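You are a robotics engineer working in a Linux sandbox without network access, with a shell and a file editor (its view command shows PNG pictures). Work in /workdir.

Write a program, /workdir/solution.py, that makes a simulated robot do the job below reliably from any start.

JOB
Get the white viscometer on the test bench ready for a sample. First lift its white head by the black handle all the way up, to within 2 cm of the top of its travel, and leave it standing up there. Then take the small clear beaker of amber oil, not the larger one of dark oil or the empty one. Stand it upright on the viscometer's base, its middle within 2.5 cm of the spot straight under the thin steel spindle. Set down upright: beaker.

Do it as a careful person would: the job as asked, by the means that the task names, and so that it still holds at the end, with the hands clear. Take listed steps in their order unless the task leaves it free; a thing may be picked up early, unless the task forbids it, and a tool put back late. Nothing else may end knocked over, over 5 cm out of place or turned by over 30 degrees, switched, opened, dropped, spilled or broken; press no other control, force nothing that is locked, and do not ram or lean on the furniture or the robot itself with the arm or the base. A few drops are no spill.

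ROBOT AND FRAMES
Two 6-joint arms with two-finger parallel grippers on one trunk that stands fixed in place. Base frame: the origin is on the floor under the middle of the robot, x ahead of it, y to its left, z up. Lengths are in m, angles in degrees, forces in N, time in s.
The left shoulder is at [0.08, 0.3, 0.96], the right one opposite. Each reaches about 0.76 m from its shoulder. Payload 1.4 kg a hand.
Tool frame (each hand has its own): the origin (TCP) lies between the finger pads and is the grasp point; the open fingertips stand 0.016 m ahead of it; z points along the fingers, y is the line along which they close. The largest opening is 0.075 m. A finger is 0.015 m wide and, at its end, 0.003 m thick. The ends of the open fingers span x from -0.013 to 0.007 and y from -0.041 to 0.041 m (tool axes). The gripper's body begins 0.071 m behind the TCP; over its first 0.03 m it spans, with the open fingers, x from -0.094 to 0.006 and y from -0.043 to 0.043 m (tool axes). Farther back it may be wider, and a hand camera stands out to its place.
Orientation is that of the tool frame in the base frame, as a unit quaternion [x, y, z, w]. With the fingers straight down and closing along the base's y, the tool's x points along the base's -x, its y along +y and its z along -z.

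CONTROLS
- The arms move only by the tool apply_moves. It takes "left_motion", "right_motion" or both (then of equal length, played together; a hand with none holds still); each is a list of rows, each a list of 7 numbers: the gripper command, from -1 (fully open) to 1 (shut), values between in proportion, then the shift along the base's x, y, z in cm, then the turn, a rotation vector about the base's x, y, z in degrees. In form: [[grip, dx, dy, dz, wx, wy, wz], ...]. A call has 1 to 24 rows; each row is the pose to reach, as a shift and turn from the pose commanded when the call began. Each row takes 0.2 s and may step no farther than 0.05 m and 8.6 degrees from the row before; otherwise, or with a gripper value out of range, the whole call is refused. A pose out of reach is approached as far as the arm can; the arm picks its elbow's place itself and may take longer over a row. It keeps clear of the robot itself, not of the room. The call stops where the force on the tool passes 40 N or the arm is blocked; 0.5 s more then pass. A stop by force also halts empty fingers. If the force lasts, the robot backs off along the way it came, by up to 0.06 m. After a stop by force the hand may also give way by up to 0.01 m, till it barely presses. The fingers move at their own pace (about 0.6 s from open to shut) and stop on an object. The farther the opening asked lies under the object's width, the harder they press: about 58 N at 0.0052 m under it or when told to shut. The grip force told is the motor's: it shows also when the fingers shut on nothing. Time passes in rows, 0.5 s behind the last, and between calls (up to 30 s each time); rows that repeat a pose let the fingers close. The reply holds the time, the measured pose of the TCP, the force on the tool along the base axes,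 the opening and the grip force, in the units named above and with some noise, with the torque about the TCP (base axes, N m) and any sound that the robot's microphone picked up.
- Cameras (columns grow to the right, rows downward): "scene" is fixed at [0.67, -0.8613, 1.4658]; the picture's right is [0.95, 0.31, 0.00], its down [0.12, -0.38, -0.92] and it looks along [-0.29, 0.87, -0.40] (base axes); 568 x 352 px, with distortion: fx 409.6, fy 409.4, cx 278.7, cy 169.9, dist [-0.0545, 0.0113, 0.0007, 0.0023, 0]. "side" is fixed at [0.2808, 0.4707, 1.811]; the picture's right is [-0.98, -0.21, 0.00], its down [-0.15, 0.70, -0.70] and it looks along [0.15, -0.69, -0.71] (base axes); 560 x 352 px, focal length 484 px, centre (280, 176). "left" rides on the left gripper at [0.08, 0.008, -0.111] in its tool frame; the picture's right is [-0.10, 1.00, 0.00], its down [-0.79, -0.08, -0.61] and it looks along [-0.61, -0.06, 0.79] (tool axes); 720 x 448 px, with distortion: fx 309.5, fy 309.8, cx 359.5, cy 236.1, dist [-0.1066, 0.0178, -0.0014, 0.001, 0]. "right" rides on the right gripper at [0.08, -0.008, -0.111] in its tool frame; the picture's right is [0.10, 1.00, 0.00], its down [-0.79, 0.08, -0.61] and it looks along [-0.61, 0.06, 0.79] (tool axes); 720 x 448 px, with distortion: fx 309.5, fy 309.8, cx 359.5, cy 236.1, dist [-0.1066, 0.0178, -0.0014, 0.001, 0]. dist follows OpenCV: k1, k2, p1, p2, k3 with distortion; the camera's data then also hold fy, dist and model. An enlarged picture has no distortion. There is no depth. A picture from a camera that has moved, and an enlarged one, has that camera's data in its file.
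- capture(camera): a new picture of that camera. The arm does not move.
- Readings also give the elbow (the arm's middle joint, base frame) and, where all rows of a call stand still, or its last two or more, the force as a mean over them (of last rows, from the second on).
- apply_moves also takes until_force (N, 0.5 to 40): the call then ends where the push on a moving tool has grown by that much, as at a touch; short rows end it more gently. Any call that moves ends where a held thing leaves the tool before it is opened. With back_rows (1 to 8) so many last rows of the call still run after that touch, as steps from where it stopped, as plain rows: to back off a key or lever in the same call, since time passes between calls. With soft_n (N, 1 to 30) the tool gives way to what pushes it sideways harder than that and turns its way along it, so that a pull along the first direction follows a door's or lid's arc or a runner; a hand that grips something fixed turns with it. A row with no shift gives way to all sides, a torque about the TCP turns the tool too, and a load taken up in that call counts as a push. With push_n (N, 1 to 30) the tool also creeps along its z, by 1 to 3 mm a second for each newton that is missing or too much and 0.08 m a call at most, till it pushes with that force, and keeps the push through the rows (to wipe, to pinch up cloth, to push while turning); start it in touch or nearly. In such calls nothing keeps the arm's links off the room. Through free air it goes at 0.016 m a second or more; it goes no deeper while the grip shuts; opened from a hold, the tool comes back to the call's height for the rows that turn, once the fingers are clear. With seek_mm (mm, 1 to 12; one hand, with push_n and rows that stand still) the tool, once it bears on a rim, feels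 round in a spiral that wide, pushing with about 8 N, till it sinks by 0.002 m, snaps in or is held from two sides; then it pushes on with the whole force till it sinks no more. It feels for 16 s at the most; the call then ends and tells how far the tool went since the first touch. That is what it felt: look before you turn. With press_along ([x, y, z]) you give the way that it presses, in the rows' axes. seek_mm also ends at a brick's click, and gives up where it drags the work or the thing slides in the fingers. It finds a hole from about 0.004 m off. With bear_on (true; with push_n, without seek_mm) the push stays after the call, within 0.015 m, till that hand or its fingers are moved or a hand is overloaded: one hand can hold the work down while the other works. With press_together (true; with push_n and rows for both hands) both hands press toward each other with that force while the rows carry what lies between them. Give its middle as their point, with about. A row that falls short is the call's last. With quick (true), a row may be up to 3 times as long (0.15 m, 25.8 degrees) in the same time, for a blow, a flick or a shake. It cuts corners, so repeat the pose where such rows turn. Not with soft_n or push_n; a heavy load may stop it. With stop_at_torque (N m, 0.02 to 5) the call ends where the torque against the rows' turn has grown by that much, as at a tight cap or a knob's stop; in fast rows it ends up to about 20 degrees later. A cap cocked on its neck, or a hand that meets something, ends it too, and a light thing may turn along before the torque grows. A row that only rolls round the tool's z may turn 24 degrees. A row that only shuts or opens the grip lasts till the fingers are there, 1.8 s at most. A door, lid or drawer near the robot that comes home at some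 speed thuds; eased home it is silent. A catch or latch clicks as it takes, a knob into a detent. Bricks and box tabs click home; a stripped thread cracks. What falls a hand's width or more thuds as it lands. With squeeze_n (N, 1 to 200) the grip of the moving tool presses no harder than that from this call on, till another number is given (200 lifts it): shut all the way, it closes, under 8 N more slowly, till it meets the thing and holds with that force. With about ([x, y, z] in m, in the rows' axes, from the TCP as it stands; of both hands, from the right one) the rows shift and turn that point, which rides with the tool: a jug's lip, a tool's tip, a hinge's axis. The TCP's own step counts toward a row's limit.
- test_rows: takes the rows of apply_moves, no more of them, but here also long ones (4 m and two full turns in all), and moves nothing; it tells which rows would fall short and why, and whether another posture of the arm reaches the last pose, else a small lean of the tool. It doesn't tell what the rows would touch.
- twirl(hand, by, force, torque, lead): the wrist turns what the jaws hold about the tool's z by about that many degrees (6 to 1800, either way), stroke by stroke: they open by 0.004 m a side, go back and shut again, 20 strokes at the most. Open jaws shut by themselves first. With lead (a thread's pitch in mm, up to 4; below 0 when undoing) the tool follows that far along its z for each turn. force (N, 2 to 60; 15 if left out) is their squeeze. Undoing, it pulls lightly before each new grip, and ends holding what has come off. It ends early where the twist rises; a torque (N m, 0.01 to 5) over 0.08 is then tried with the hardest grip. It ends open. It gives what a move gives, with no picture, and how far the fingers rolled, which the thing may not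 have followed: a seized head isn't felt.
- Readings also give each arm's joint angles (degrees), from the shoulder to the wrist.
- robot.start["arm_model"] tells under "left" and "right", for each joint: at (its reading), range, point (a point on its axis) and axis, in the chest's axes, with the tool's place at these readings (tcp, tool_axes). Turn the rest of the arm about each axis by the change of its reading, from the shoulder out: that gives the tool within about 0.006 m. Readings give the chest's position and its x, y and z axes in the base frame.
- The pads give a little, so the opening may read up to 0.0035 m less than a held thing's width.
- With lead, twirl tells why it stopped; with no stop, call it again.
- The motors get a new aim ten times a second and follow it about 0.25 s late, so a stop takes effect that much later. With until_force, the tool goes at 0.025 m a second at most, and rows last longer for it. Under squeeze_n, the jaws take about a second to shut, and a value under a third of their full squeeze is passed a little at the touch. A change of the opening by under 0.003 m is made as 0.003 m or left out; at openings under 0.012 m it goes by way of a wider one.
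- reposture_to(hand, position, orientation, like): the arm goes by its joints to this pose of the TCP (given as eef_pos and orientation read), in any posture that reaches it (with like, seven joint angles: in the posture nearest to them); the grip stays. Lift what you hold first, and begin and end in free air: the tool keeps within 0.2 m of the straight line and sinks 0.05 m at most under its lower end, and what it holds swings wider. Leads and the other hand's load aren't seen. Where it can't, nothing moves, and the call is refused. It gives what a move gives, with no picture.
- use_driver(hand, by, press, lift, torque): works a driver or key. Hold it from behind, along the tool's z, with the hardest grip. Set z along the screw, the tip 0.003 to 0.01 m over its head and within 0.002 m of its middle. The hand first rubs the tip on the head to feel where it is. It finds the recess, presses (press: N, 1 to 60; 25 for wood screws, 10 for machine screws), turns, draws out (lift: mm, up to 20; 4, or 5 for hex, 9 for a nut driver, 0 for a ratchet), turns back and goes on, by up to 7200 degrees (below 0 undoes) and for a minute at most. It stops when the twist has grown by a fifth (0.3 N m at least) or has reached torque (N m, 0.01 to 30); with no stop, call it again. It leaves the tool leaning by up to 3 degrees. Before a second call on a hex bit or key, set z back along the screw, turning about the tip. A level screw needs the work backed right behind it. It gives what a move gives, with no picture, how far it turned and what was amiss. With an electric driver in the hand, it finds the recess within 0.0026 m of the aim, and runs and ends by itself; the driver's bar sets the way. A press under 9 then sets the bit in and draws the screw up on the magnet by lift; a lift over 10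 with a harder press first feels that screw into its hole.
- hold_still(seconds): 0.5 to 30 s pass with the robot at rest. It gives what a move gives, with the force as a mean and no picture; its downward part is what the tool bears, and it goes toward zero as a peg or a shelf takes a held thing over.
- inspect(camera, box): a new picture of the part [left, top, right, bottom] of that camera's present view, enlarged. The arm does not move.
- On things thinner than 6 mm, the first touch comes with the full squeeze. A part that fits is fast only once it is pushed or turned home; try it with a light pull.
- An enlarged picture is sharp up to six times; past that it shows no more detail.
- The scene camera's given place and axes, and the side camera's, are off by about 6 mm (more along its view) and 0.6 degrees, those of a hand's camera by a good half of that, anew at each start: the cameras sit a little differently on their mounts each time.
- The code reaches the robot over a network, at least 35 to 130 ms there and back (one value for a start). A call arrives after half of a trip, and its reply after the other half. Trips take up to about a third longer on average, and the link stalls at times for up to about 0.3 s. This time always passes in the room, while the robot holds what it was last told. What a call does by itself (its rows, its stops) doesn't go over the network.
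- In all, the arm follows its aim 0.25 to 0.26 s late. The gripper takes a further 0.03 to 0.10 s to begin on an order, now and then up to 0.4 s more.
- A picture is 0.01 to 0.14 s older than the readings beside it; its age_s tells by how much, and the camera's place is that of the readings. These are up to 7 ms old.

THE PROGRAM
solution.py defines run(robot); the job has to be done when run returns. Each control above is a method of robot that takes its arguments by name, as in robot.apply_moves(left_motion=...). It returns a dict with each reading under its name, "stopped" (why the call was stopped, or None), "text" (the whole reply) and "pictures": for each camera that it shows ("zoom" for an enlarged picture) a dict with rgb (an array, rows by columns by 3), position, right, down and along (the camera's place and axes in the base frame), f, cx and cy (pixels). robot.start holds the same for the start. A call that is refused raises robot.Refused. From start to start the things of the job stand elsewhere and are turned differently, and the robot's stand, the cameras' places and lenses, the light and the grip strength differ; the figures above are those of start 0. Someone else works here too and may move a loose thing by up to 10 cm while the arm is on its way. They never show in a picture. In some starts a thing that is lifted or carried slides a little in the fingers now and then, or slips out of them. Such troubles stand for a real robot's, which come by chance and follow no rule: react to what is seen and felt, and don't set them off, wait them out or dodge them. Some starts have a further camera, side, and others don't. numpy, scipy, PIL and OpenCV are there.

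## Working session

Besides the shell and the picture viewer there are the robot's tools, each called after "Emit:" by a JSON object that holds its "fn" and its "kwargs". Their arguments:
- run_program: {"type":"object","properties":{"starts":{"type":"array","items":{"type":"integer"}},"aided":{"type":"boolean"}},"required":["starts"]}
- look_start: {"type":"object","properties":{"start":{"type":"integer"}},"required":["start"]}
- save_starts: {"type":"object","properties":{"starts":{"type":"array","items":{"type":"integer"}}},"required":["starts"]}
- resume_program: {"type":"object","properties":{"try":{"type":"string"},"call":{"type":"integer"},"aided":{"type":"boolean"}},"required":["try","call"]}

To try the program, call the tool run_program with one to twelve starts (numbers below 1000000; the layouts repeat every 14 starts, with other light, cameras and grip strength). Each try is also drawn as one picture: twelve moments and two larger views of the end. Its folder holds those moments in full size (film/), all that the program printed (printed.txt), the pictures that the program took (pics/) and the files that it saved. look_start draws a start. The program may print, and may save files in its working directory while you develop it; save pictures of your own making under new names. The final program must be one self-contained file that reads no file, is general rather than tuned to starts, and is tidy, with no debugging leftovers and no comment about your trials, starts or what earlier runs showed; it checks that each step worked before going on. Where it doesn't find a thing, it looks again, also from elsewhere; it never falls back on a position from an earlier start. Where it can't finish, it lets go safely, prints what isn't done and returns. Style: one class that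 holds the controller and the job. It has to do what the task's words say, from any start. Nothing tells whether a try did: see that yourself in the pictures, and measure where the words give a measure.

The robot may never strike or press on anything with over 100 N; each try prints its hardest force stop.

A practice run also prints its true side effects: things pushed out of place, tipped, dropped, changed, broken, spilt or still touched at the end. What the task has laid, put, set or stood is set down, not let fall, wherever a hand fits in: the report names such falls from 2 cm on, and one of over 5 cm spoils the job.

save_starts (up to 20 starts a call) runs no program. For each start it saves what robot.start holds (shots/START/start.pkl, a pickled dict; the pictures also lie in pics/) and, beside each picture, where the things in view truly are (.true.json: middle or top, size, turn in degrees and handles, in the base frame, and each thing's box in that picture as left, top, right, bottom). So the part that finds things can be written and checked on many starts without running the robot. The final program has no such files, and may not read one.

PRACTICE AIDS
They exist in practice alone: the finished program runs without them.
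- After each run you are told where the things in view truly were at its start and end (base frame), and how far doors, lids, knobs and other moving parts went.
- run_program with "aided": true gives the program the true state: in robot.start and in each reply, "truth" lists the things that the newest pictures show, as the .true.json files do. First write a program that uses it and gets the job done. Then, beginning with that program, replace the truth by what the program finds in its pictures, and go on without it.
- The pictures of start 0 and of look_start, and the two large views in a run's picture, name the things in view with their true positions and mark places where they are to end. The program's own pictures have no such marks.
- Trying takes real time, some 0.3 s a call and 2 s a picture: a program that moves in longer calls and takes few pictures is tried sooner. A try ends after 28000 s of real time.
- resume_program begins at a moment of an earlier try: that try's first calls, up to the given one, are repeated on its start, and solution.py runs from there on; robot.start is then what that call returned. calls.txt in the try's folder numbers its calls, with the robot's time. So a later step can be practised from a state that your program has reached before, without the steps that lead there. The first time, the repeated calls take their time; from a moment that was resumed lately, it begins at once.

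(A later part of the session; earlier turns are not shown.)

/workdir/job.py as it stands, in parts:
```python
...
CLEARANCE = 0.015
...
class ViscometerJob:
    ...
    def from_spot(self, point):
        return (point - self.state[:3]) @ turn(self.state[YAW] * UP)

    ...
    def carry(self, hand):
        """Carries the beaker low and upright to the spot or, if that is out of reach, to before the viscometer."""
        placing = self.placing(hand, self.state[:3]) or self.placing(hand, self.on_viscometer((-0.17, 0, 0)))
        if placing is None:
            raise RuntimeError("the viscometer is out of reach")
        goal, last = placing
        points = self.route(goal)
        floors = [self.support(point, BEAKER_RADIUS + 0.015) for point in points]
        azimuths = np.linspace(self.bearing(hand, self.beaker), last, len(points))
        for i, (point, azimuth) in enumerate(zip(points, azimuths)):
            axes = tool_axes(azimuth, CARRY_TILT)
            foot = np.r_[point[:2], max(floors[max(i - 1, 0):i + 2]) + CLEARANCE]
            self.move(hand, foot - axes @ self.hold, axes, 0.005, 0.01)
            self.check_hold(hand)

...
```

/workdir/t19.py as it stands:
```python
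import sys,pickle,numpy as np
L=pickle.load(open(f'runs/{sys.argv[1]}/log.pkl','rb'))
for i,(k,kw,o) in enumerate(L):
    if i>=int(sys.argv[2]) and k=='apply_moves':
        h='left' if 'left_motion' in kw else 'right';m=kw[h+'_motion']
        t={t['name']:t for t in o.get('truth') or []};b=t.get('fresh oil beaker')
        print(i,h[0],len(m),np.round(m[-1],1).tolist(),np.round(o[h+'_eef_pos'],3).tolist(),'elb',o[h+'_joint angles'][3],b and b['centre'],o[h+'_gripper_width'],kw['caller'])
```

```bash
cd /workdir; for s in 9 4 1; do echo == $s; python3 t19.py 012_start$s 33; grep -E "placing|stroke" runs/012_start$s/trace.txt; done
```

```text
== 9
33 r 1 [-1.0, 0.0, 0.1, 0.3, 0.1, -0.2, -0.2] [0.559, 0.076, 0.918] elb 89.0 [0.581, 0.101, 0.905] 0.0746 ['pick_up']
35 r 6 [-1.0, 2.8, 2.5, -0.1, 0.2, -0.2, 0.3] [0.588, 0.099, 0.92] elb 74.7 [0.581, 0.101, 0.905] 0.0746 ['pick_up']
36 r 1 [-1.0, -0.0, 0.1, -0.2, -0.0, 0.0, -0.1] [0.588, 0.1, 0.919] elb 74.7 [0.581, 0.101, 0.905] 0.0746 ['pick_up']
38 r 2 [1.0, 0.0, 0.0, 0.0, 0.0, 0.0, 0.0] [0.587, 0.101, 0.919] elb 74.7 [0.582, 0.099, 0.905] 0.0659 ['pick_up']
40 r 6 [1.0, 0.9, 0.7, 5.5, 3.7, -4.9, -0.0] [0.589, 0.102, 0.926] elb 73.4 [0.584, 0.1, 0.91] 0.0654 ['stroke']
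42 r 3 [1.0, 0.1, 0.0, 2.2, -0.1, 0.4, -0.2] [0.591, 0.102, 0.95] elb 69.9 [0.585, 0.1, 0.934] 0.0654 ['carry']
44 r 6 [1.0, 2.2, -5.0, -0.2, 0.2, 0.3, -4.0] [0.612, 0.056, 0.951] elb 73.9 [0.604, 0.057, 0.936] 0.0654 ['carry']
45 r 1 [1.0, 0.1, -0.3, -0.3, -0.3, 0.1, -0.2] [0.613, 0.054, 0.951] elb 74.0 [0.605, 0.055, 0.936] 0.0654 ['carry']
47 r 6 [1.0, 2.3, -5.0, -0.3, -0.2, 0.1, -4.2] [0.635, 0.003, 0.946] elb 76.6 [0.628, 0.004, 0.932] 0.0654 ['carry']
49 r 6 [1.0, 2.3, -4.9, 0.1, -0.0, 0.0, -4.1] [0.658, -0.045, 0.949] elb 76.8 [0.651, -0.044, 0.934] 0.0654 ['carry']
51 r 8 [1.0, 4.0, -0.3, -0.0, -0.3, -0.1, -4.1] [0.696, -0.048, 0.964] elb 60.5 [0.69, -0.047, 0.95] 0.0654 ['carry']
52 r 2 [1.0, 0.1, -0.0, -1.2, 0.0, 1.1, -0.2] [0.696, -0.047, 0.952] elb 60.2 [0.689, -0.047, 0.938] 0.0654 ['carry']
54 r 13 [1.0, 4.1, -0.3, -0.4, -0.0, 0.2, -4.3] [0.74, -0.049, 0.95] elb 29.5 [0.731, -0.048, 0.935] 0.0654 ['carry']
56 r 11 [1.0, -0.7, 0.2, -4.0, -1.4, 3.3, 0.5] [0.739, -0.047, 0.935] elb 33.5 [0.732, -0.049, 0.922] 0.0654 ['set_down']
57 r 2 [-1.0, 0.0, 0.0, 0.0, 0.0, 0.0, 0.0] [0.74, -0.048, 0.934] elb 33.0 [0.732, -0.049, 0.921] 0.075 ['let_go']
58 r 18 [-1.0, -9.0, -2.7, 3.3, 0.0, 0.0, 0.0] [0.651, -0.075, 0.95] elb 82.0 [0.732, -0.049, 0.921] 0.075 ['let_go']
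59 r 3 [-1.0, -1.8, -0.5, 6.5, 0.0, 0.0, 0.0] [0.632, -0.082, 1.012] elb 80.5 [0.732, -0.049, 0.921] 0.075 ['let_go']
60 r 7 [-1.0, -15.0, -6.4, 10.8, -7.6, 24.1, 3.4] [0.482, -0.141, 1.13] elb 55.1 [0.732, -0.049, 0.921] 0.075 []
62 r 11 [-1.0, -23.1, -19.2, -3.4, -2.3, 14.5, -20.3] [0.253, -0.336, 1.101] elb 96.8 [0.732, -0.049, 0.921] 0.075 []
17 stroke  (104, 105, [0.4, 0.2, 3.7], 0.009) 0.0s
40 stroke  (15, 7, [1.7, 0.2, -4.0], 0.0654) 0.0s
41 placing  ([-11, -4, 0], np.float64(16.3)) 0.2s
== 4
33 r 4 [-1.0, 4.2, 2.3, -4.4, 6.0, -8.5, -0.5] [0.584, 0.044, 0.939] elb 90.1 [0.64, 0.081, 0.905] 0.0748 ['pick_up']
35 r 5 [-1.0, 2.6, 1.8, -0.4, 0.1, 0.0, -0.3] [0.611, 0.062, 0.935] elb 79.0 [0.64, 0.081, 0.905] 0.0748 ['pick_up']
37 r 7 [-1.0, 2.8, 2.2, -0.2, -0.1, 0.5, 0.1] [0.64, 0.082, 0.934] elb 62.3 [0.64, 0.081, 0.905] 0.0748 ['pick_up']
39 r 2 [1.0, 0.0, 0.0, 0.0, 0.0, 0.0, 0.0] [0.64, 0.083, 0.934] elb 62.0 [0.641, 0.079, 0.905] 0.0655 ['pick_up']
41 r 6 [1.0, 0.8, 0.5, 5.8, 3.5, -5.4, -0.0] [0.643, 0.085, 0.949] elb 59.6 [0.644, 0.081, 0.917] 0.0655 ['stroke']
43 r 2 [1.0, 0.1, 0.1, 1.4, -0.5, 0.5, 0.0] [0.644, 0.086, 0.961] elb 56.1 [0.645, 0.082, 0.931] 0.0655 ['carry']
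45 r 7 [1.0, -3.6, -0.1, 0.0, -0.0, 0.0, -2.8] [0.61, 0.083, 0.963] elb 70.2 [0.611, 0.078, 0.931] 0.0655 ['carry']
47 r 5 [1.0, 1.0, -4.3, 0.0, 0.7, 0.2, -3.1] [0.618, 0.045, 0.966] elb 76.3 [0.618, 0.044, 0.934] 0.0655 ['carry']
48 r 1 [1.0, 0.2, -0.4, -0.2, -0.1, -0.0, 0.1] [0.619, 0.04, 0.964] elb 77.0 [0.619, 0.039, 0.934] 0.0655 ['carry']
50 r 5 [1.0, 1.6, -4.1, -0.1, -0.2, -0.0, -2.6] [0.636, -0.0, 0.963] elb 79.4 [0.636, -0.001, 0.933] 0.0655 ['carry']
52 r 5 [1.0, 1.4, -4.4, -0.0, -0.3, -0.1, -2.7] [0.649, -0.044, 0.962] elb 82.1 [0.65, -0.044, 0.932] 0.0655 ['carry']
54 r 7 [1.0, 3.9, -0.1, 0.1, -0.2, -0.2, -2.9] [0.687, -0.046, 0.979] elb 68.1 [0.689, -0.045, 0.951] 0.0655 ['carry']
55 r 2 [1.0, 0.1, 0.0, -1.3, -0.3, 1.3, -0.5] [0.689, -0.046, 0.965] elb 66.9 [0.69, -0.047, 0.936] 0.0655 ['carry']
57 r 10 [1.0, 4.0, -0.0, -0.2, 0.3, 0.1, -2.6] [0.728, -0.044, 0.965] elb 45.1 [0.73, -0.044, 0.935] 0.0655 ['carry']
59 r 11 [1.0, -0.7, 0.2, -4.3, -1.5, 3.6, 0.2] [0.728, -0.042, 0.95] elb 46.8 [0.731, -0.045, 0.921] 0.0657 ['set_down']
60 r 2 [-1.0, 0.0, 0.0, 0.0, 0.0, 0.0, 0.0] [0.728, -0.042, 0.949] elb 46.8 [0.731, -0.045, 0.921] 0.075 ['let_go']
61 r 15 [-1.0, -9.0, -2.7, 3.4, 0.0, 0.0, 0.0] [0.64, -0.071, 0.967] elb 86.6 [0.731, -0.045, 0.921] 0.075 ['let_go']
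62 r 3 [-1.0, -1.8, -0.5, 6.4, 0.0, 0.0, 0.0] [0.621, -0.075, 1.03] elb 84.2 [0.731, -0.045, 0.921] 0.075 ['let_go']
63 r 7 [-1.0, -14.1, -6.9, 10.1, -8.0, 23.5, 3.6] [0.482, -0.144, 1.136] elb 61.7 [0.731, -0.045, 0.921] 0.075 []
65 r 10 [-1.0, -21.9, -19.2, -3.6, -3.5, 14.9, -20.0] [0.262, -0.338, 1.107] elb 96.6 [0.731, -0.045, 0.921] 0.075 []
21 stroke  (104, 105, [-2.4, -2.0, -0.1], 0.009) 0.1s
41 stroke  (15, 15, [1.9, 1.0, -3.9], 0.0655) 0.0s
42 placing  ([-11, -4, 0], np.float64(16.3)) 0.0s
== 1
33 r 3 [-1.0, 2.8, 2.3, -0.2, -0.1, -0.0, 0.1] [0.406, -0.022, 0.927] elb 140.6 [0.405, -0.022, 0.905] 0.0748 ['pick_up']
34 r 1 [-1.0, -0.0, 0.0, -0.3, -0.0, 0.3, -0.2] [0.406, -0.022, 0.922] elb 140.5 [0.405, -0.022, 0.905] 0.0748 ['pick_up']
36 r 2 [1.0, 0.0, 0.0, 0.0, 0.0, 0.0, 0.0] [0.406, -0.021, 0.922] elb 140.4 [0.406, -0.023, 0.905] 0.0655 ['pick_up']
38 r 6 [1.0, 0.9, 0.8, 4.3, 3.5, -4.3, 0.0] [0.41, -0.018, 0.941] elb 138.7 [0.41, -0.02, 0.923] 0.0655 ['stroke']
40 r 1 [1.0, 0.1, 0.1, -0.4, -0.8, 1.3, -0.0] [0.411, -0.018, 0.94] elb 137.7 [0.41, -0.019, 0.922] 0.0655 ['carry']
42 r 5 [1.0, 3.0, -2.7, 1.3, -0.1, 0.2, -6.5] [0.441, -0.043, 0.952] elb 133.9 [0.439, -0.043, 0.934] 0.0655 ['carry']
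44 r 5 [1.0, 3.1, -2.8, 0.1, 0.2, -0.0, -6.7] [0.471, -0.07, 0.957] elb 131.2 [0.469, -0.07, 0.94] 0.0655 ['carry']
46 r 5 [1.0, 3.3, -2.7, -0.5, 0.1, 0.7, -6.6] [0.504, -0.097, 0.953] elb 127.0 [0.501, -0.097, 0.936] 0.0655 ['carry']
48 r 5 [1.0, 4.6, 0.0, -0.0, -0.1, 0.1, -6.6] [0.55, -0.096, 0.955] elb 115.6 [0.548, -0.096, 0.938] 0.0655 ['carry']
50 r 6 [1.0, 4.4, -0.1, -0.2, 0.2, 0.4, -6.6] [0.594, -0.095, 0.952] elb 103.0 [0.593, -0.095, 0.934] 0.0655 ['carry']
52 r 8 [1.0, -0.7, 0.0, -3.0, -1.1, 2.6, 0.7] [0.594, -0.095, 0.938] elb 103.7 [0.592, -0.095, 0.921] 0.0655 ['set_down']
53 r 2 [-1.0, 0.0, 0.0, 0.0, 0.0, 0.0, 0.0] [0.596, -0.094, 0.941] elb 103.8 [0.592, -0.095, 0.921] 0.0751 ['let_go']
54 r 9 [-1.0, -9.3, -1.1, 3.4, 0.0, 0.0, 0.0] [0.506, -0.105, 0.971] elb 123.4 [0.592, -0.095, 0.921] 0.0751 ['let_go']
55 r 2 [-1.0, -1.9, -0.2, 5.0, 0.0, 0.0, 0.0] [0.484, -0.11, 1.015] elb 120.9 [0.592, -0.095, 0.921] 0.0751 ['let_go']
56 r 7 [-1.0, -15.4, -8.7, 11.0, -5.6, 25.2, 13.8] [0.332, -0.194, 1.127] elb 93.9 [0.592, -0.095, 0.921] 0.0751 []
58 r 6 [-1.0, -7.3, -13.7, -2.8, -2.9, 14.2, -21.1] [0.258, -0.333, 1.105] elb 96.7 [0.592, -0.095, 0.921] 0.0751 []
17 stroke  (103, 105, [2.7, 0.8, 3.6], 0.009) 0.1s
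38 stroke  (15, 19, [1.8, 2.1, -6.0], 0.0655) 0.0s
39 placing  ([0, 0, 0], np.float64(6.8)) 0.0s
```

```bash
cd /workdir; python3 - <<'E'
s=open('job.py').read()
def rep(a,b):
    global s
    assert s.count(a)==1,(s.count(a),a)
    s=s.replace(a,b)
rep("""            foot = np.r_[point[:2], max(floors[max(i - 1, 0):i + 2]) + CLEARANCE]
""","""            clearance = np.interp(np.linalg.norm(self.from_spot(point)), (0.05, 0.09), (0.01, CLEARANCE))
            foot = np.r_[point[:2], max(floors[max(i - 1, 0):i + 2]) + clearance]
""")
open('job.py','w').write(s)
E
cat job.py dbg.py > solution.py
```

```text
(no output)
```

Emit:
{"fn": "run_program", "kwargs": {"starts": [100,101,102,103,104,105,106,107,108,109], "aided": true}}

```text
start 100: the program ran to its end; ended at 84 s after 62 calls; force stops 0; side effects: none; picture: runs/013_start100/film.png
truly, at the start (base frame, m): viscometer head middle [0.623, -0.2, 1.05], slid to 0.105 (shut 0.0, open 0.105); fresh oil beaker middle [0.449, 0.035, 0.905], turned -26.0 degrees; viscometer pad top [0.59, -0.2, 0.876], turned 90.0 degrees; red cartridge plunger middle [0.41, 0.47, 0.931], slid to -0.0 (shut 0.0, open 0.026); spring cartridge middle [0.41, 0.47, 0.887], turned -90.0 degrees; empty beaker middle [0.41, -0.323, 0.905], turned -90.0 degrees; particle counter door middle [0.491, -0.578, 1.004], turned to 0.0 degrees (shut 0.0, open 110.0); green cartridge plunger middle [0.41, 0.57, 0.931], slid to -0.0 (shut 0.0, open 0.026); spring cartridge middle [0.41, 0.57, 0.887], turned -90.0 degrees; spring tester crosshead middle [0.61, 0.5, 1.041], slid to 0.0 (shut 0.0, open 0.06); bench scale tare button middle [0.604, 0.145, 0.879], slid to -0.0 (shut 0.0, open 0.002); sipper probe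 middle [0.59, -0.575, 1.17], slid to 0.0 (shut 0.0, open 0.155); particle counter button middle [0.491, -0.762, 0.97], slid to -0.0 (shut 0.0, open 0.005); viscometer button middle [0.56, -0.265, 0.884], slid to -0.0 (shut 0.0, open 0.005); spring tester handwheel middle [0.645, 0.495, 1.155], turned to 0.0 degrees (shut 0.0, open 1080.0); bench scale middle [0.69, 0.2, 0.869], turned -90.0 degrees
truly, at the end (base frame, m): viscometer head middle [0.623, -0.2, 1.155], slid to 0.0 (shut 0.0, open 0.105); fresh oil beaker middle [0.592, -0.196, 0.921], turned -67.0 degrees; viscometer pad top [0.59, -0.2, 0.876], turned 90.0 degrees; empty beaker middle [0.41, -0.323, 0.905], turned -90.0 degrees; red cartridge plunger middle [0.41, 0.47, 0.931], slid to -0.0 (shut 0.0, open 0.026); spring cartridge middle [0.41, 0.47, 0.887], turned -90.0 degrees; particle counter door middle [0.491, -0.578, 1.004], turned to 0.0 degrees (shut 0.0, open 110.0); viscometer spindle middle [0.59, -0.2, 1.024], turned to 0.0 degrees (shut 0.0, open 360.0); viscometer button middle [0.56, -0.265, 0.884], slid to -0.0 (shut 0.0, open 0.005); spring tester crosshead middle [0.61, 0.5, 1.041], slid to 0.0 (shut 0.0, open 0.06); sipper probe middle [0.59, -0.575, 1.17], slid to 0.0 (shut 0.0, open 0.155); spring tester handwheel middle [0.645, 0.495, 1.155], turned to 0.0 degrees (shut 0.0, open 1080.0); bench scale tare button middle [0.604, 0.145, 0.879], slid to -0.0 (shut 0.0, open 0.002)
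truly, parts that move: viscometer head slides from 0 (shut) to 105 (open) mm: 105 at the start, 0 to 105 on the way, 0 at the end; red cartridge plunger slides from 0 (shut) to 26 (open) mm: -0 at the start, -0 to -0 on the way, -0 at the end; particle counter door turns from 0 (shut) to 110 (open) degrees: 0 at the start, 0 to 0 on the way, 0 at the end; green cartridge plunger slides from 0 (shut) to 26 (open) mm: -0 at the start, -0 to -0 on the way, -0 at the end; spring tester crosshead slides from 0 (shut) to 60 (open) mm: 0 at the start, 0 to 0 on the way, 0 at the end; bench scale tare button slides from 0 (shut) to 2 (open) mm: -0 at the start, -0 to -0 on the way, -0 at the end; sipper probe slides from 0 (shut) to 155 (open) mm: 0 at the start, 0 to 0 on the way, 0 at the end; particle counter button slides from 0 (shut) to 5 (open) mm: -0 at the start, -0 to -0 on the way, -0 at the end
Done: the head is up and the beaker is under the spindle.

start 101: the program ran to its end; ended at 83 s after 60 calls; force stops 0; side effects: none; picture: runs/013_start101/film.png
truly, at the start (base frame, m): viscometer head middle [0.723, 0.05, 1.05], slid to 0.105 (shut 0.0, open 0.105); fresh oil beaker middle [0.474, 0.14, 0.905], turned -41.0 degrees; viscometer pad top [0.69, 0.05, 0.876], turned 90.0 degrees; particle counter door middle [0.591, -0.328, 1.004], turned to 0.0 degrees (shut 0.0, open 110.0); empty beaker middle [0.553, -0.13, 0.905], turned -90.0 degrees; pressure switch middle [0.515, -0.188, 0.668], turned 149.0 degrees; particle counter button middle [0.591, -0.512, 0.97], slid to -0.0 (shut 0.0, open 0.005); pressure switch middle [0.516, -0.124, 0.668], turned 167.0 degrees; aluminium test block middle [0.503, -0.504, 0.676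], turned -93.0 degrees; switches drawer middle [0.63, -0.155, 0.682], slid to 0.0 (shut 0.0, open 0.384); stirring rod middle [0.5, -0.65, 0.864], turned -90.0 degrees; viscometer spindle middle [0.69, 0.05, 0.919], turned to 0.0 degrees (shut 0.0, open 360.0); viscometer button middle [0.66, -0.015, 0.884], slid to -0.0 (shut 0.0, open 0.005); sipper probe middle [0.69, -0.325, 1.17], slid to 0.0 (shut 0.0, open 0.155); bench scale middle [0.79, 0.45, 0.869], turned -90.0 degrees; gauge blocks drawer middle [0.63, -0.605, 0.682], slid to 0.0 (shut 0.0, open 0.384)
truly, at the end (base frame, m): viscometer head middle [0.723, 0.05, 1.155], slid to 0.0 (shut 0.0, open 0.105); fresh oil beaker middle [0.689, 0.046, 0.921], turned -29.0 degrees; viscometer pad top [0.69, 0.05, 0.876], turned 90.0 degrees; particle counter door middle [0.591, -0.328, 1.004], turned to 0.0 degrees (shut 0.0, open 110.0); particle counter button middle [0.591, -0.512, 0.97], slid to -0.0 (shut 0.0, open 0.005); empty beaker middle [0.553, -0.13, 0.905], turned -90.0 degrees; sipper probe middle [0.69, -0.325, 1.17], slid to 0.0 (shut 0.0, open 0.155)
truly, parts that move: viscometer head slides from 0 (shut) to 105 (open) mm: 105 at the start, 0 to 105 on the way, 0 at the end; particle counter door turns from 0 (shut) to 110 (open) degrees: 0 at the start, 0 to 0 on the way, 0 at the end; particle counter button slides from 0 (shut) to 5 (open) mm: -0 at the start, -0 to -0 on the way, -0 at the end; switches drawer slides from 0 (shut) to 384 (open) mm: 0 at the start, 0 to 0 on the way, 0 at the end; viscometer spindle turns from 0 (shut) to 360 (open) degrees: 0 at the start, 0 to 0 on the way, 0 at the end; viscometer button slides from 0 (shut) to 5 (open) mm: -0 at the start, -0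 to -0 on the way, -0 at the end; sipper probe slides from 0 (shut) to 155 (open) mm: 0 at the start, 0 to 0 on the way, 0 at the end; gauge blocks drawer slides from 0 (shut) to 384 (open) mm: 0 at the start, 0 to 0 on the way, 0 at the end
Done: the head is up and the beaker is under the spindle.

start 102: the program ran to its end; ended at 95 s after 62 calls; force stops 0; side effects: none; picture: runs/013_start102/film.png
truly, at the start (base frame, m): viscometer head middle [0.773, -0.05, 1.05], slid to 0.105 (shut 0.0, open 0.105); fresh oil beaker middle [0.64, 0.081, 0.905], turned 55.0 degrees; viscometer pad top [0.74, -0.05, 0.876], turned 90.0 degrees; empty beaker middle [0.617, -0.23, 0.905], turned -90.0 degrees; particle counter door middle [0.641, -0.428, 1.004], turned to 0.0 degrees (shut 0.0, open 110.0); pressure switch middle [0.637, -0.29, 0.668], turned -150.0 degrees; pressure switch middle [0.636, -0.221, 0.668], turned 148.0 degrees; switches drawer middle [0.68, -0.255, 0.682], slid to 0.0 (shut 0.0, open 0.384); spring cartridge middle [0.56, 0.62, 0.887], turned -90.0 degrees; viscometer button middle [0.71, -0.115, 0.884], slid to -0.0 (shut 0.0, open 0.005); red cartridge plunger middle [0.56, 0.62, 0.931], slid to -0.0 (shut 0.0, open 0.026); viscometer spindle middle [0.74, -0.05, 0.919], turned to 0.0 degrees (shut 0.0, open 360.0); aluminium test block middle [0.618, -0.607, 0.676], turned -85.0 degrees; bench scale middle [0.84, 0.35, 0.869], turned -90.0 degrees
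truly, at the end (base frame, m): viscometer head middle [0.773, -0.05, 1.155], slid to 0.0 (shut 0.0, open 0.105); fresh oil beaker middle [0.736, -0.045, 0.921], turned 39.0 degrees; viscometer pad top [0.74, -0.05, 0.876], turned 90.0 degrees; particle counter door middle [0.641, -0.428, 1.004], turned to 0.0 degrees (shut 0.0, open 110.0); empty beaker middle [0.617, -0.23, 0.905], turned -90.0 degrees
truly, parts that move: viscometer head slides from 0 (shut) to 105 (open) mm: 105 at the start, 0 to 105 on the way, 0 at the end; particle counter door turns from 0 (shut) to 110 (open) degrees: 0 at the start, 0 to 0 on the way, 0 at the end; switches drawer slides from 0 (shut) to 384 (open) mm: 0 at the start, 0 to 0 on the way, 0 at the end; viscometer button slides from 0 (shut) to 5 (open) mm: -0 at the start, -0 to -0 on the way, -0 at the end; red cartridge plunger slides from 0 (shut) to 26 (open) mm: -0 at the start, -0 to -0 on the way, -0 at the end; viscometer spindle turns from 0 (shut) to 360 (open) degrees: 0 at the start, 0 to 0 on the way, 0 at the end; sipper probe slides from 0 (shut) to 155 (open) mm: 0 at the start, 0 to 0 on the way, 0 at the end; bench scale tare button slides from 0 (shut) to 2 (open) mm: -0 at the start, -0 to -0 on the way, -0 at the end
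Done: the head is up and the beaker is under the spindle.

start 103: the program ran to its end; ended at 85 s after 63 calls; force stops 0; side effects: none; picture: runs/013_start103/film.png
truly, at the start (base frame, m): viscometer head middle [0.673, 0.05, 1.05], slid to 0.105 (shut 0.0, open 0.105); fresh oil beaker middle [0.434, 0.219, 0.905], turned -124.0 degrees; viscometer pad top [0.64, 0.05, 0.876], turned 90.0 degrees; empty beaker middle [0.46, -0.096, 0.905], turned -90.0 degrees; particle counter door middle [0.541, -0.328, 1.004], turned to 0.0 degrees (shut 0.0, open 110.0); aluminium test block middle [0.518, -0.507, 0.676], turned -85.0 degrees; switches drawer middle [0.58, -0.155, 0.682], slid to 0.0 (shut 0.0, open 0.384); stirring rod middle [0.45, -0.65, 0.864], turned -90.0 degrees; viscometer button middle [0.61, -0.015, 0.884], slid to -0.0 (shut 0.0, open 0.005); viscometer spindle middle [0.64, 0.05, 0.919], turned to 0.0 degrees (shut 0.0, open 360.0); sipper probe middle [0.64, -0.325, 1.17], slid to 0.0 (shut 0.0, open 0.155); spring cartridge middle [0.46, 0.72, 0.887], turned -90.0 degrees
truly, at the end (base frame, m): viscometer head middle [0.673, 0.05, 1.155], slid to 0.0001 (shut 0.0, open 0.105); fresh oil beaker middle [0.639, 0.046, 0.921], turned -121.0 degrees; viscometer pad top [0.64, 0.05, 0.876], turned 90.0 degrees; particle counter door middle [0.541, -0.328, 1.004], turned to 0.0 degrees (shut 0.0, open 110.0); particle counter button middle [0.541, -0.512, 0.97], slid to -0.0 (shut 0.0, open 0.005); empty beaker middle [0.46, -0.096, 0.905], turned -90.0 degrees; sipper probe middle [0.64, -0.325, 1.17], slid to 0.0 (shut 0.0, open 0.155); stirring rod middle [0.45, -0.65, 0.864], turned -90.0 degrees
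truly, parts that move: viscometer head slides from 0 (shut) to 105 (open) mm: 105 at the start, 0 to 105 on the way, 0.1 at the end; particle counter door turns from 0 (shut) to 110 (open) degrees: 0 at the start, 0 to 0 on the way, 0 at the end; switches drawer slides from 0 (shut) to 384 (open) mm: 0 at the start, 0 to 0 on the way, 0 at the end; viscometer button slides from 0 (shut) to 5 (open) mm: -0 at the start, -0 to -0 on the way, -0 at the end; viscometer spindle turns from 0 (shut) to 360 (open) degrees: 0 at the start, 0 to 0 on the way, 0 at the end; sipper probe slides from 0 (shut) to 155 (open) mm: 0 at the start, 0 to 0 on the way, 0 at the end; particle counter button slides from 0 (shut) to 5 (open) mm: -0 at the start, -0 to -0 on the way, -0 at the end; bench scale tare button slides from 0 (shut) to 2 (open) mm: -0 at the start, -0 to -0 on the way, -0 at the end
Done: the head is up and the beaker is under the spindle.

start 104: the program ran to its end; ended at 92 s after 63 calls; force stops 0; side effects: none; picture: runs/013_start104/film.png
truly, at the start (base frame, m): viscometer head middle [0.773, -0.05, 1.05], slid to 0.105 (shut 0.0, open 0.105); fresh oil beaker middle [0.52, 0.044, 0.905], turned 89.0 degrees; viscometer pad top [0.74, -0.05, 0.876], turned 90.0 degrees; empty beaker middle [0.608, -0.23, 0.905], turned -90.0 degrees; particle counter door middle [0.641, -0.428, 1.004], turned to 0.0 degrees (shut 0.0, open 110.0); pressure switch middle [0.637, -0.29, 0.668], turned -150.0 degrees; pressure switch middle [0.636, -0.221, 0.668], turned 148.0 degrees; switches drawer middle [0.68, -0.255, 0.682], slid to 0.0 (shut 0.0, open 0.384); bench scale tare button middle [0.754, 0.295, 0.879], slid to -0.0 (shut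 0.0, open 0.002); spring cartridge middle [0.56, 0.62, 0.887], turned -90.0 degrees; red cartridge plunger middle [0.56, 0.62, 0.931], slid to -0.0 (shut 0.0, open 0.026); viscometer button middle [0.71, -0.115, 0.884], slid to -0.0 (shut 0.0, open 0.005); viscometer spindle middle [0.74, -0.05, 0.919], turned to 0.0 degrees (shut 0.0, open 360.0); aluminium test block middle [0.618, -0.607, 0.676], turned -85.0 degrees; bench scale middle [0.84, 0.35, 0.869], turned -90.0 degrees; spring cartridge middle [0.56, 0.72, 0.887], turned -90.0 degrees
truly, at the end (base frame, m): viscometer head middle [0.773, -0.05, 1.155], slid to 0.0 (shut 0.0, open 0.105); fresh oil beaker middle [0.732, -0.051, 0.921], turned 68.0 degrees; viscometer pad top [0.74, -0.05, 0.876], turned 90.0 degrees; particle counter door middle [0.641, -0.428, 1.004], turned to 0.0 degrees (shut 0.0, open 110.0); empty beaker middle [0.608, -0.23, 0.905], turned -90.0 degrees
truly, parts that move: viscometer head slides from 0 (shut) to 105 (open) mm: 105 at the start, 0 to 105 on the way, 0 at the end; particle counter door turns from 0 (shut) to 110 (open) degrees: 0 at the start, 0 to 0 on the way, 0 at the end; switches drawer slides from 0 (shut) to 384 (open) mm: 0 at the start, 0 to 0 on the way, 0 at the end; bench scale tare button slides from 0 (shut) to 2 (open) mm: -0 at the start, -0 to -0 on the way, -0 at the end; red cartridge plunger slides from 0 (shut) to 26 (open) mm: -0 at the start, -0 to -0 on the way, -0 at the end; viscometer button slides from 0 (shut) to 5 (open) mm: -0 at the start, -0 to -0 on the way, -0 at the end; viscometer spindle turns from 0 (shut) to 360 (open) degrees: 0 at the start, 0 to 0 on the way, 0 at the end; sipper probe slides from 0 (shut) to 155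 (open) mm: 0 at the start, 0 to 0 on the way, 0 at the end
Done: the head is up and the beaker is under the spindle.

start 105: the program ran to its end; ended at 85 s after 57 calls; force stops 0; side effects: none; picture: runs/013_start105/film.png
truly, at the start (base frame, m): viscometer head middle [0.773, -0.05, 1.05], slid to 0.105 (shut 0.0, open 0.105); fresh oil beaker middle [0.519, -0.016, 0.905], turned 135.0 degrees; viscometer pad top [0.74, -0.05, 0.876], turned 90.0 degrees; empty beaker middle [0.518, -0.23, 0.905], turned -90.0 degrees; spring cartridge middle [0.56, 0.62, 0.887], turned -90.0 degrees; red cartridge plunger middle [0.56, 0.62, 0.931], slid to -0.0 (shut 0.0, open 0.026); particle counter door middle [0.641, -0.428, 1.004], turned to 0.0 degrees (shut 0.0, open 110.0); pressure switch middle [0.637, -0.29, 0.668], turned -150.0 degrees; pressure switch middle [0.636, -0.221, 0.668], turned 148.0 degrees; switches drawer middle [0.68, -0.255, 0.682], slid to 0.0 (shut 0.0, open 0.384); viscometer button middle [0.71, -0.115, 0.884], slid to -0.0 (shut 0.0, open 0.005)
truly, at the end (base frame, m): viscometer head middle [0.773, -0.05, 1.155], slid to 0.0 (shut 0.0, open 0.105); fresh oil beaker middle [0.731, -0.052, 0.921], turned 120.0 degrees; viscometer pad top [0.74, -0.05, 0.876], turned 90.0 degrees; empty beaker middle [0.518, -0.23, 0.905], turned -90.0 degrees; particle counter door middle [0.641, -0.428, 1.004], turned to 0.0 degrees (shut 0.0, open 110.0)
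truly, parts that move: viscometer head slides from 0 (shut) to 105 (open) mm: 105 at the start, 0 to 105 on the way, 0 at the end; red cartridge plunger slides from 0 (shut) to 26 (open) mm: -0 at the start, -0 to -0 on the way, -0 at the end; particle counter door turns from 0 (shut) to 110 (open) degrees: 0 at the start, 0 to 0 on the way, 0 at the end; switches drawer slides from 0 (shut) to 384 (open) mm: 0 at the start, 0 to 0 on the way, 0 at the end; viscometer button slides from 0 (shut) to 5 (open) mm: -0 at the start, -0 to -0 on the way, -0 at the end; viscometer spindle turns from 0 (shut) to 360 (open) degrees: 0 at the start, 0 to 0 on the way, 0 at the end; sipper probe slides from 0 (shut) to 155 (open) mm: 0 at the start, 0 to 0 on the way, 0 at the end; bench scale tare button slides from 0 (shut) to 2 (open) mm: -0 at the start, -0 to -0 on the way, -0 at the end
Done: the head is up and the beaker is under the spindle.

start 106: the program ran to its end; ended at 92 s after 61 calls; force stops 0; side effects: none; picture: runs/013_start106/film.png
truly, at the start (base frame, m): viscometer head middle [0.773, -0.05, 1.05], slid to 0.105 (shut 0.0, open 0.105); fresh oil beaker middle [0.561, 0.041, 0.905], turned 174.0 degrees; viscometer pad top [0.74, -0.05, 0.876], turned 90.0 degrees; empty beaker middle [0.56, -0.258, 0.905], turned -90.0 degrees; particle counter door middle [0.641, -0.428, 1.004], turned to 0.0 degrees (shut 0.0, open 110.0); pressure switch middle [0.637, -0.29, 0.668], turned -150.0 degrees; pressure switch middle [0.636, -0.221, 0.668], turned 148.0 degrees; switches drawer middle [0.68, -0.255, 0.682], slid to 0.0 (shut 0.0, open 0.384); bench scale tare button middle [0.754, 0.295, 0.879], slid to -0.0 (shut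 0.0, open 0.002); spring cartridge middle [0.56, 0.62, 0.887], turned -90.0 degrees; viscometer button middle [0.71, -0.115, 0.884], slid to -0.0 (shut 0.0, open 0.005); viscometer spindle middle [0.74, -0.05, 0.919], turned to 0.0 degrees (shut 0.0, open 360.0); aluminium test block middle [0.618, -0.607, 0.676], turned -85.0 degrees; used oil beaker middle [0.84, -0.278, 0.915], turned -90.0 degrees; bench scale middle [0.84, 0.35, 0.869], turned -90.0 degrees
truly, at the end (base frame, m): viscometer head middle [0.773, -0.05, 1.155], slid to 0.0 (shut 0.0, open 0.105); fresh oil beaker middle [0.737, -0.048, 0.921], turned 152.0 degrees; viscometer pad top [0.74, -0.05, 0.876], turned 90.0 degrees; empty beaker middle [0.56, -0.258, 0.905], turned -90.0 degrees; particle counter door middle [0.641, -0.428, 1.004], turned to 0.0 degrees (shut 0.0, open 110.0)
truly, parts that move: viscometer head slides from 0 (shut) to 105 (open) mm: 105 at the start, 0 to 105 on the way, 0 at the end; particle counter door turns from 0 (shut) to 110 (open) degrees: 0 at the start, 0 to 0 on the way, 0 at the end; switches drawer slides from 0 (shut) to 384 (open) mm: 0 at the start, 0 to 0 on the way, 0 at the end; bench scale tare button slides from 0 (shut) to 2 (open) mm: -0 at the start, -0 to -0 on the way, -0 at the end; viscometer button slides from 0 (shut) to 5 (open) mm: -0 at the start, -0 to -0 on the way, -0 at the end; viscometer spindle turns from 0 (shut) to 360 (open) degrees: 0 at the start, 0 to 0 on the way, 0 at the end; sipper probe slides from 0 (shut) to 155 (open) mm: 0 at the start, 0 to 0 on the way, 0 at the end
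Done: the head is up and the beaker is under the spindle.

start 107: the program ran to its end; ended at 92 s after 60 calls; force stops 0; side effects: none; picture: runs/013_start107/film.png
truly, at the start (base frame, m): viscometer head middle [0.773, -0.05, 1.05], slid to 0.105 (shut 0.0, open 0.105); fresh oil beaker middle [0.581, 0.101, 0.905], turned -34.0 degrees; viscometer pad top [0.74, -0.05, 0.876], turned 90.0 degrees; empty beaker middle [0.511, -0.23, 0.905], turned -90.0 degrees; spring cartridge middle [0.56, 0.62, 0.887], turned -90.0 degrees; red cartridge plunger middle [0.56, 0.62, 0.931], slid to -0.0 (shut 0.0, open 0.026); particle counter door middle [0.641, -0.428, 1.004], turned to 0.0 degrees (shut 0.0, open 110.0); pressure switch middle [0.637, -0.29, 0.668], turned -150.0 degrees; pressure switch middle [0.636, -0.221, 0.668], turned 148.0 degrees; switches drawer middle [0.68, -0.255, 0.682], slid to 0.0 (shut 0.0, open 0.384); viscometer button middle [0.71, -0.115, 0.884], slid to -0.0 (shut 0.0, open 0.005); bench scale middle [0.84, 0.35, 0.869], turned -90.0 degrees; spring cartridge middle [0.56, 0.72, 0.887], turned -90.0 degrees
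truly, at the end (base frame, m): viscometer head middle [0.773, -0.05, 1.155], slid to 0.0 (shut 0.0, open 0.105); fresh oil beaker middle [0.733, -0.049, 0.921], turned -57.0 degrees; viscometer pad top [0.74, -0.05, 0.876], turned 90.0 degrees; empty beaker middle [0.511, -0.23, 0.905], turned -90.0 degrees; particle counter door middle [0.641, -0.428, 1.004], turned to 0.0 degrees (shut 0.0, open 110.0)
truly, parts that move: viscometer head slides from 0 (shut) to 105 (open) mm: 105 at the start, 0 to 105 on the way, 0 at the end; red cartridge plunger slides from 0 (shut) to 26 (open) mm: -0 at the start, -0 to -0 on the way, -0 at the end; particle counter door turns from 0 (shut) to 110 (open) degrees: 0 at the start, 0 to 0 on the way, 0 at the end; switches drawer slides from 0 (shut) to 384 (open) mm: 0 at the start, 0 to 0 on the way, 0 at the end; viscometer button slides from 0 (shut) to 5 (open) mm: -0 at the start, -0 to -0 on the way, -0 at the end; viscometer spindle turns from 0 (shut) to 360 (open) degrees: 0 at the start, 0 to 0 on the way, 0 at the end; sipper probe slides from 0 (shut) to 155 (open) mm: 0 at the start, 0 to 0 on the way, 0 at the end; bench scale tare button slides from 0 (shut) to 2 (open) mm: -0 at the start, -0 to -0 on the way, -0 at the end
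Done: the head is up and the beaker is under the spindle.

start 108: the program ran to its end; ended at 128 s after 87 calls; force stops 0; side effects: none; picture: runs/013_start108/film.png
truly, at the start (base frame, m): viscometer head middle [0.773, -0.05, 1.05], slid to 0.105 (shut 0.0, open 0.105); fresh oil beaker middle [0.617, -0.05, 0.905], turned 89.0 degrees; viscometer pad top [0.74, -0.05, 0.876], turned 90.0 degrees; empty beaker middle [0.587, -0.23, 0.905], turned -90.0 degrees; particle counter door middle [0.641, -0.428, 1.004], turned to 0.0 degrees (shut 0.0, open 110.0); switches drawer middle [0.68, -0.255, 0.682], slid to 0.0 (shut 0.0, open 0.384); bench scale tare button middle [0.754, 0.295, 0.879], slid to -0.0 (shut 0.0, open 0.002); spring cartridge middle [0.56, 0.62, 0.887], turned -90.0 degrees; viscometer button middle [0.71, -0.115, 0.884], slid to -0.0 (shut 0.0, open 0.005); viscometer spindle middle [0.74, -0.05, 0.919], turned to 0.0 degrees (shut 0.0, open 360.0); aluminium test block middle [0.618, -0.607, 0.676], turned -85.0 degrees; bench scale middle [0.84, 0.35, 0.869], turned -90.0 degrees
truly, at the end (base frame, m): viscometer head middle [0.773, -0.05, 1.155], slid to 0.0 (shut 0.0, open 0.105); fresh oil beaker middle [0.757, -0.048, 0.921], turned 32.0 degrees; viscometer pad top [0.74, -0.05, 0.876], turned 90.0 degrees; empty beaker middle [0.587, -0.23, 0.905], turned -90.0 degrees; particle counter door middle [0.641, -0.428, 1.004], turned to 0.0 degrees (shut 0.0, open 110.0)
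truly, parts that move: viscometer head slides from 0 (shut) to 105 (open) mm: 105 at the start, 0 to 105 on the way, 0 at the end; particle counter door turns from 0 (shut) to 110 (open) degrees: 0 at the start, 0 to 0 on the way, 0 at the end; switches drawer slides from 0 (shut) to 384 (open) mm: 0 at the start, 0 to 0 on the way, 0 at the end; bench scale tare button slides from 0 (shut) to 2 (open) mm: -0 at the start, -0 to -0 on the way, -0 at the end; viscometer button slides from 0 (shut) to 5 (open) mm: -0 at the start, -0 to -0 on the way, -0 at the end; viscometer spindle turns from 0 (shut) to 360 (open) degrees: 0 at the start, 0 to 0 on the way, 0 at the end; sipper probe slides from 0 (shut) to 155 (open) mm: 0 at the start, 0 to 0 on the way, 0 at the end
Letting go to try again: stopped in row 3 (right hand): the held thing left the tool; the commanded pose is now the measured one.
Done: the head is up and the beaker is under the spindle.

start 109: the program ran to its end; ended at 91 s after 68 calls; force stops 0; side effects: none; picture: runs/013_start109/film.png
truly, at the start (base frame, m): viscometer head middle [0.673, 0.05, 1.05], slid to 0.105 (shut 0.0, open 0.105); fresh oil beaker middle [0.463, 0.312, 0.905], turned -112.0 degrees; viscometer pad top [0.64, 0.05, 0.876], turned 90.0 degrees; particle counter door middle [0.541, -0.328, 1.004], turned to 0.0 degrees (shut 0.0, open 110.0); empty beaker middle [0.46, -0.058, 0.905], turned -90.0 degrees; aluminium test block middle [0.518, -0.507, 0.676], turned -85.0 degrees; switches drawer middle [0.58, -0.155, 0.682], slid to 0.0 (shut 0.0, open 0.384); stirring rod middle [0.45, -0.65, 0.864], turned -90.0 degrees; viscometer button middle [0.61, -0.015, 0.884], slid to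 -0.0 (shut 0.0, open 0.005); viscometer spindle middle [0.64, 0.05, 0.919], turned to 0.0 degrees (shut 0.0, open 360.0); sipper probe middle [0.64, -0.325, 1.17], slid to 0.0 (shut 0.0, open 0.155); spring cartridge middle [0.46, 0.72, 0.887], turned -90.0 degrees; red cartridge plunger middle [0.46, 0.72, 0.931], slid to -0.0 (shut 0.0, open 0.026)
truly, at the end (base frame, m): viscometer head middle [0.673, 0.05, 1.155], slid to 0.0 (shut 0.0, open 0.105); fresh oil beaker middle [0.637, 0.052, 0.921], turned -127.0 degrees; viscometer pad top [0.64, 0.05, 0.876], turned 90.0 degrees; particle counter door middle [0.541, -0.328, 1.004], turned to 0.0 degrees (shut 0.0, open 110.0); particle counter button middle [0.541, -0.512, 0.97], slid to -0.0 (shut 0.0, open 0.005); sipper probe middle [0.64, -0.325, 1.17], slid to 0.0 (shut 0.0, open 0.155); empty beaker middle [0.46, -0.058, 0.905], turned -90.0 degrees; stirring rod middle [0.45, -0.65, 0.864], turned -90.0 degrees; bench scale tare button middle [0.654, 0.395, 0.879], slid to -0.0 (shut 0.0, open 0.002)
truly, parts that move: viscometer head slides from 0 (shut) to 105 (open) mm: 105 at the start, 0 to 105 on the way, 0 at the end; particle counter door turns from 0 (shut) to 110 (open) degrees: 0 at the start, 0 to 0 on the way, 0 at the end; switches drawer slides from 0 (shut) to 384 (open) mm: 0 at the start, 0 to 0 on the way, 0 at the end; viscometer button slides from 0 (shut) to 5 (open) mm: -0 at the start, -0 to -0 on the way, -0 at the end; viscometer spindle turns from 0 (shut) to 360 (open) degrees: 0 at the start, 0 to 0 on the way, 0 at the end; sipper probe slides from 0 (shut) to 155 (open) mm: 0 at the start, 0 to 0 on the way, 0 at the end; red cartridge plunger slides from 0 (shut)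 to 26 (open) mm: -0 at the start, -0 to -0 on the way, -0 at the end; particle counter button slides from 0 (shut) to 5 (open) mm: -0 at the start, -0 to -0 on the way, -0 at the end
Done: the head is up and the beaker is under the spindle.
```

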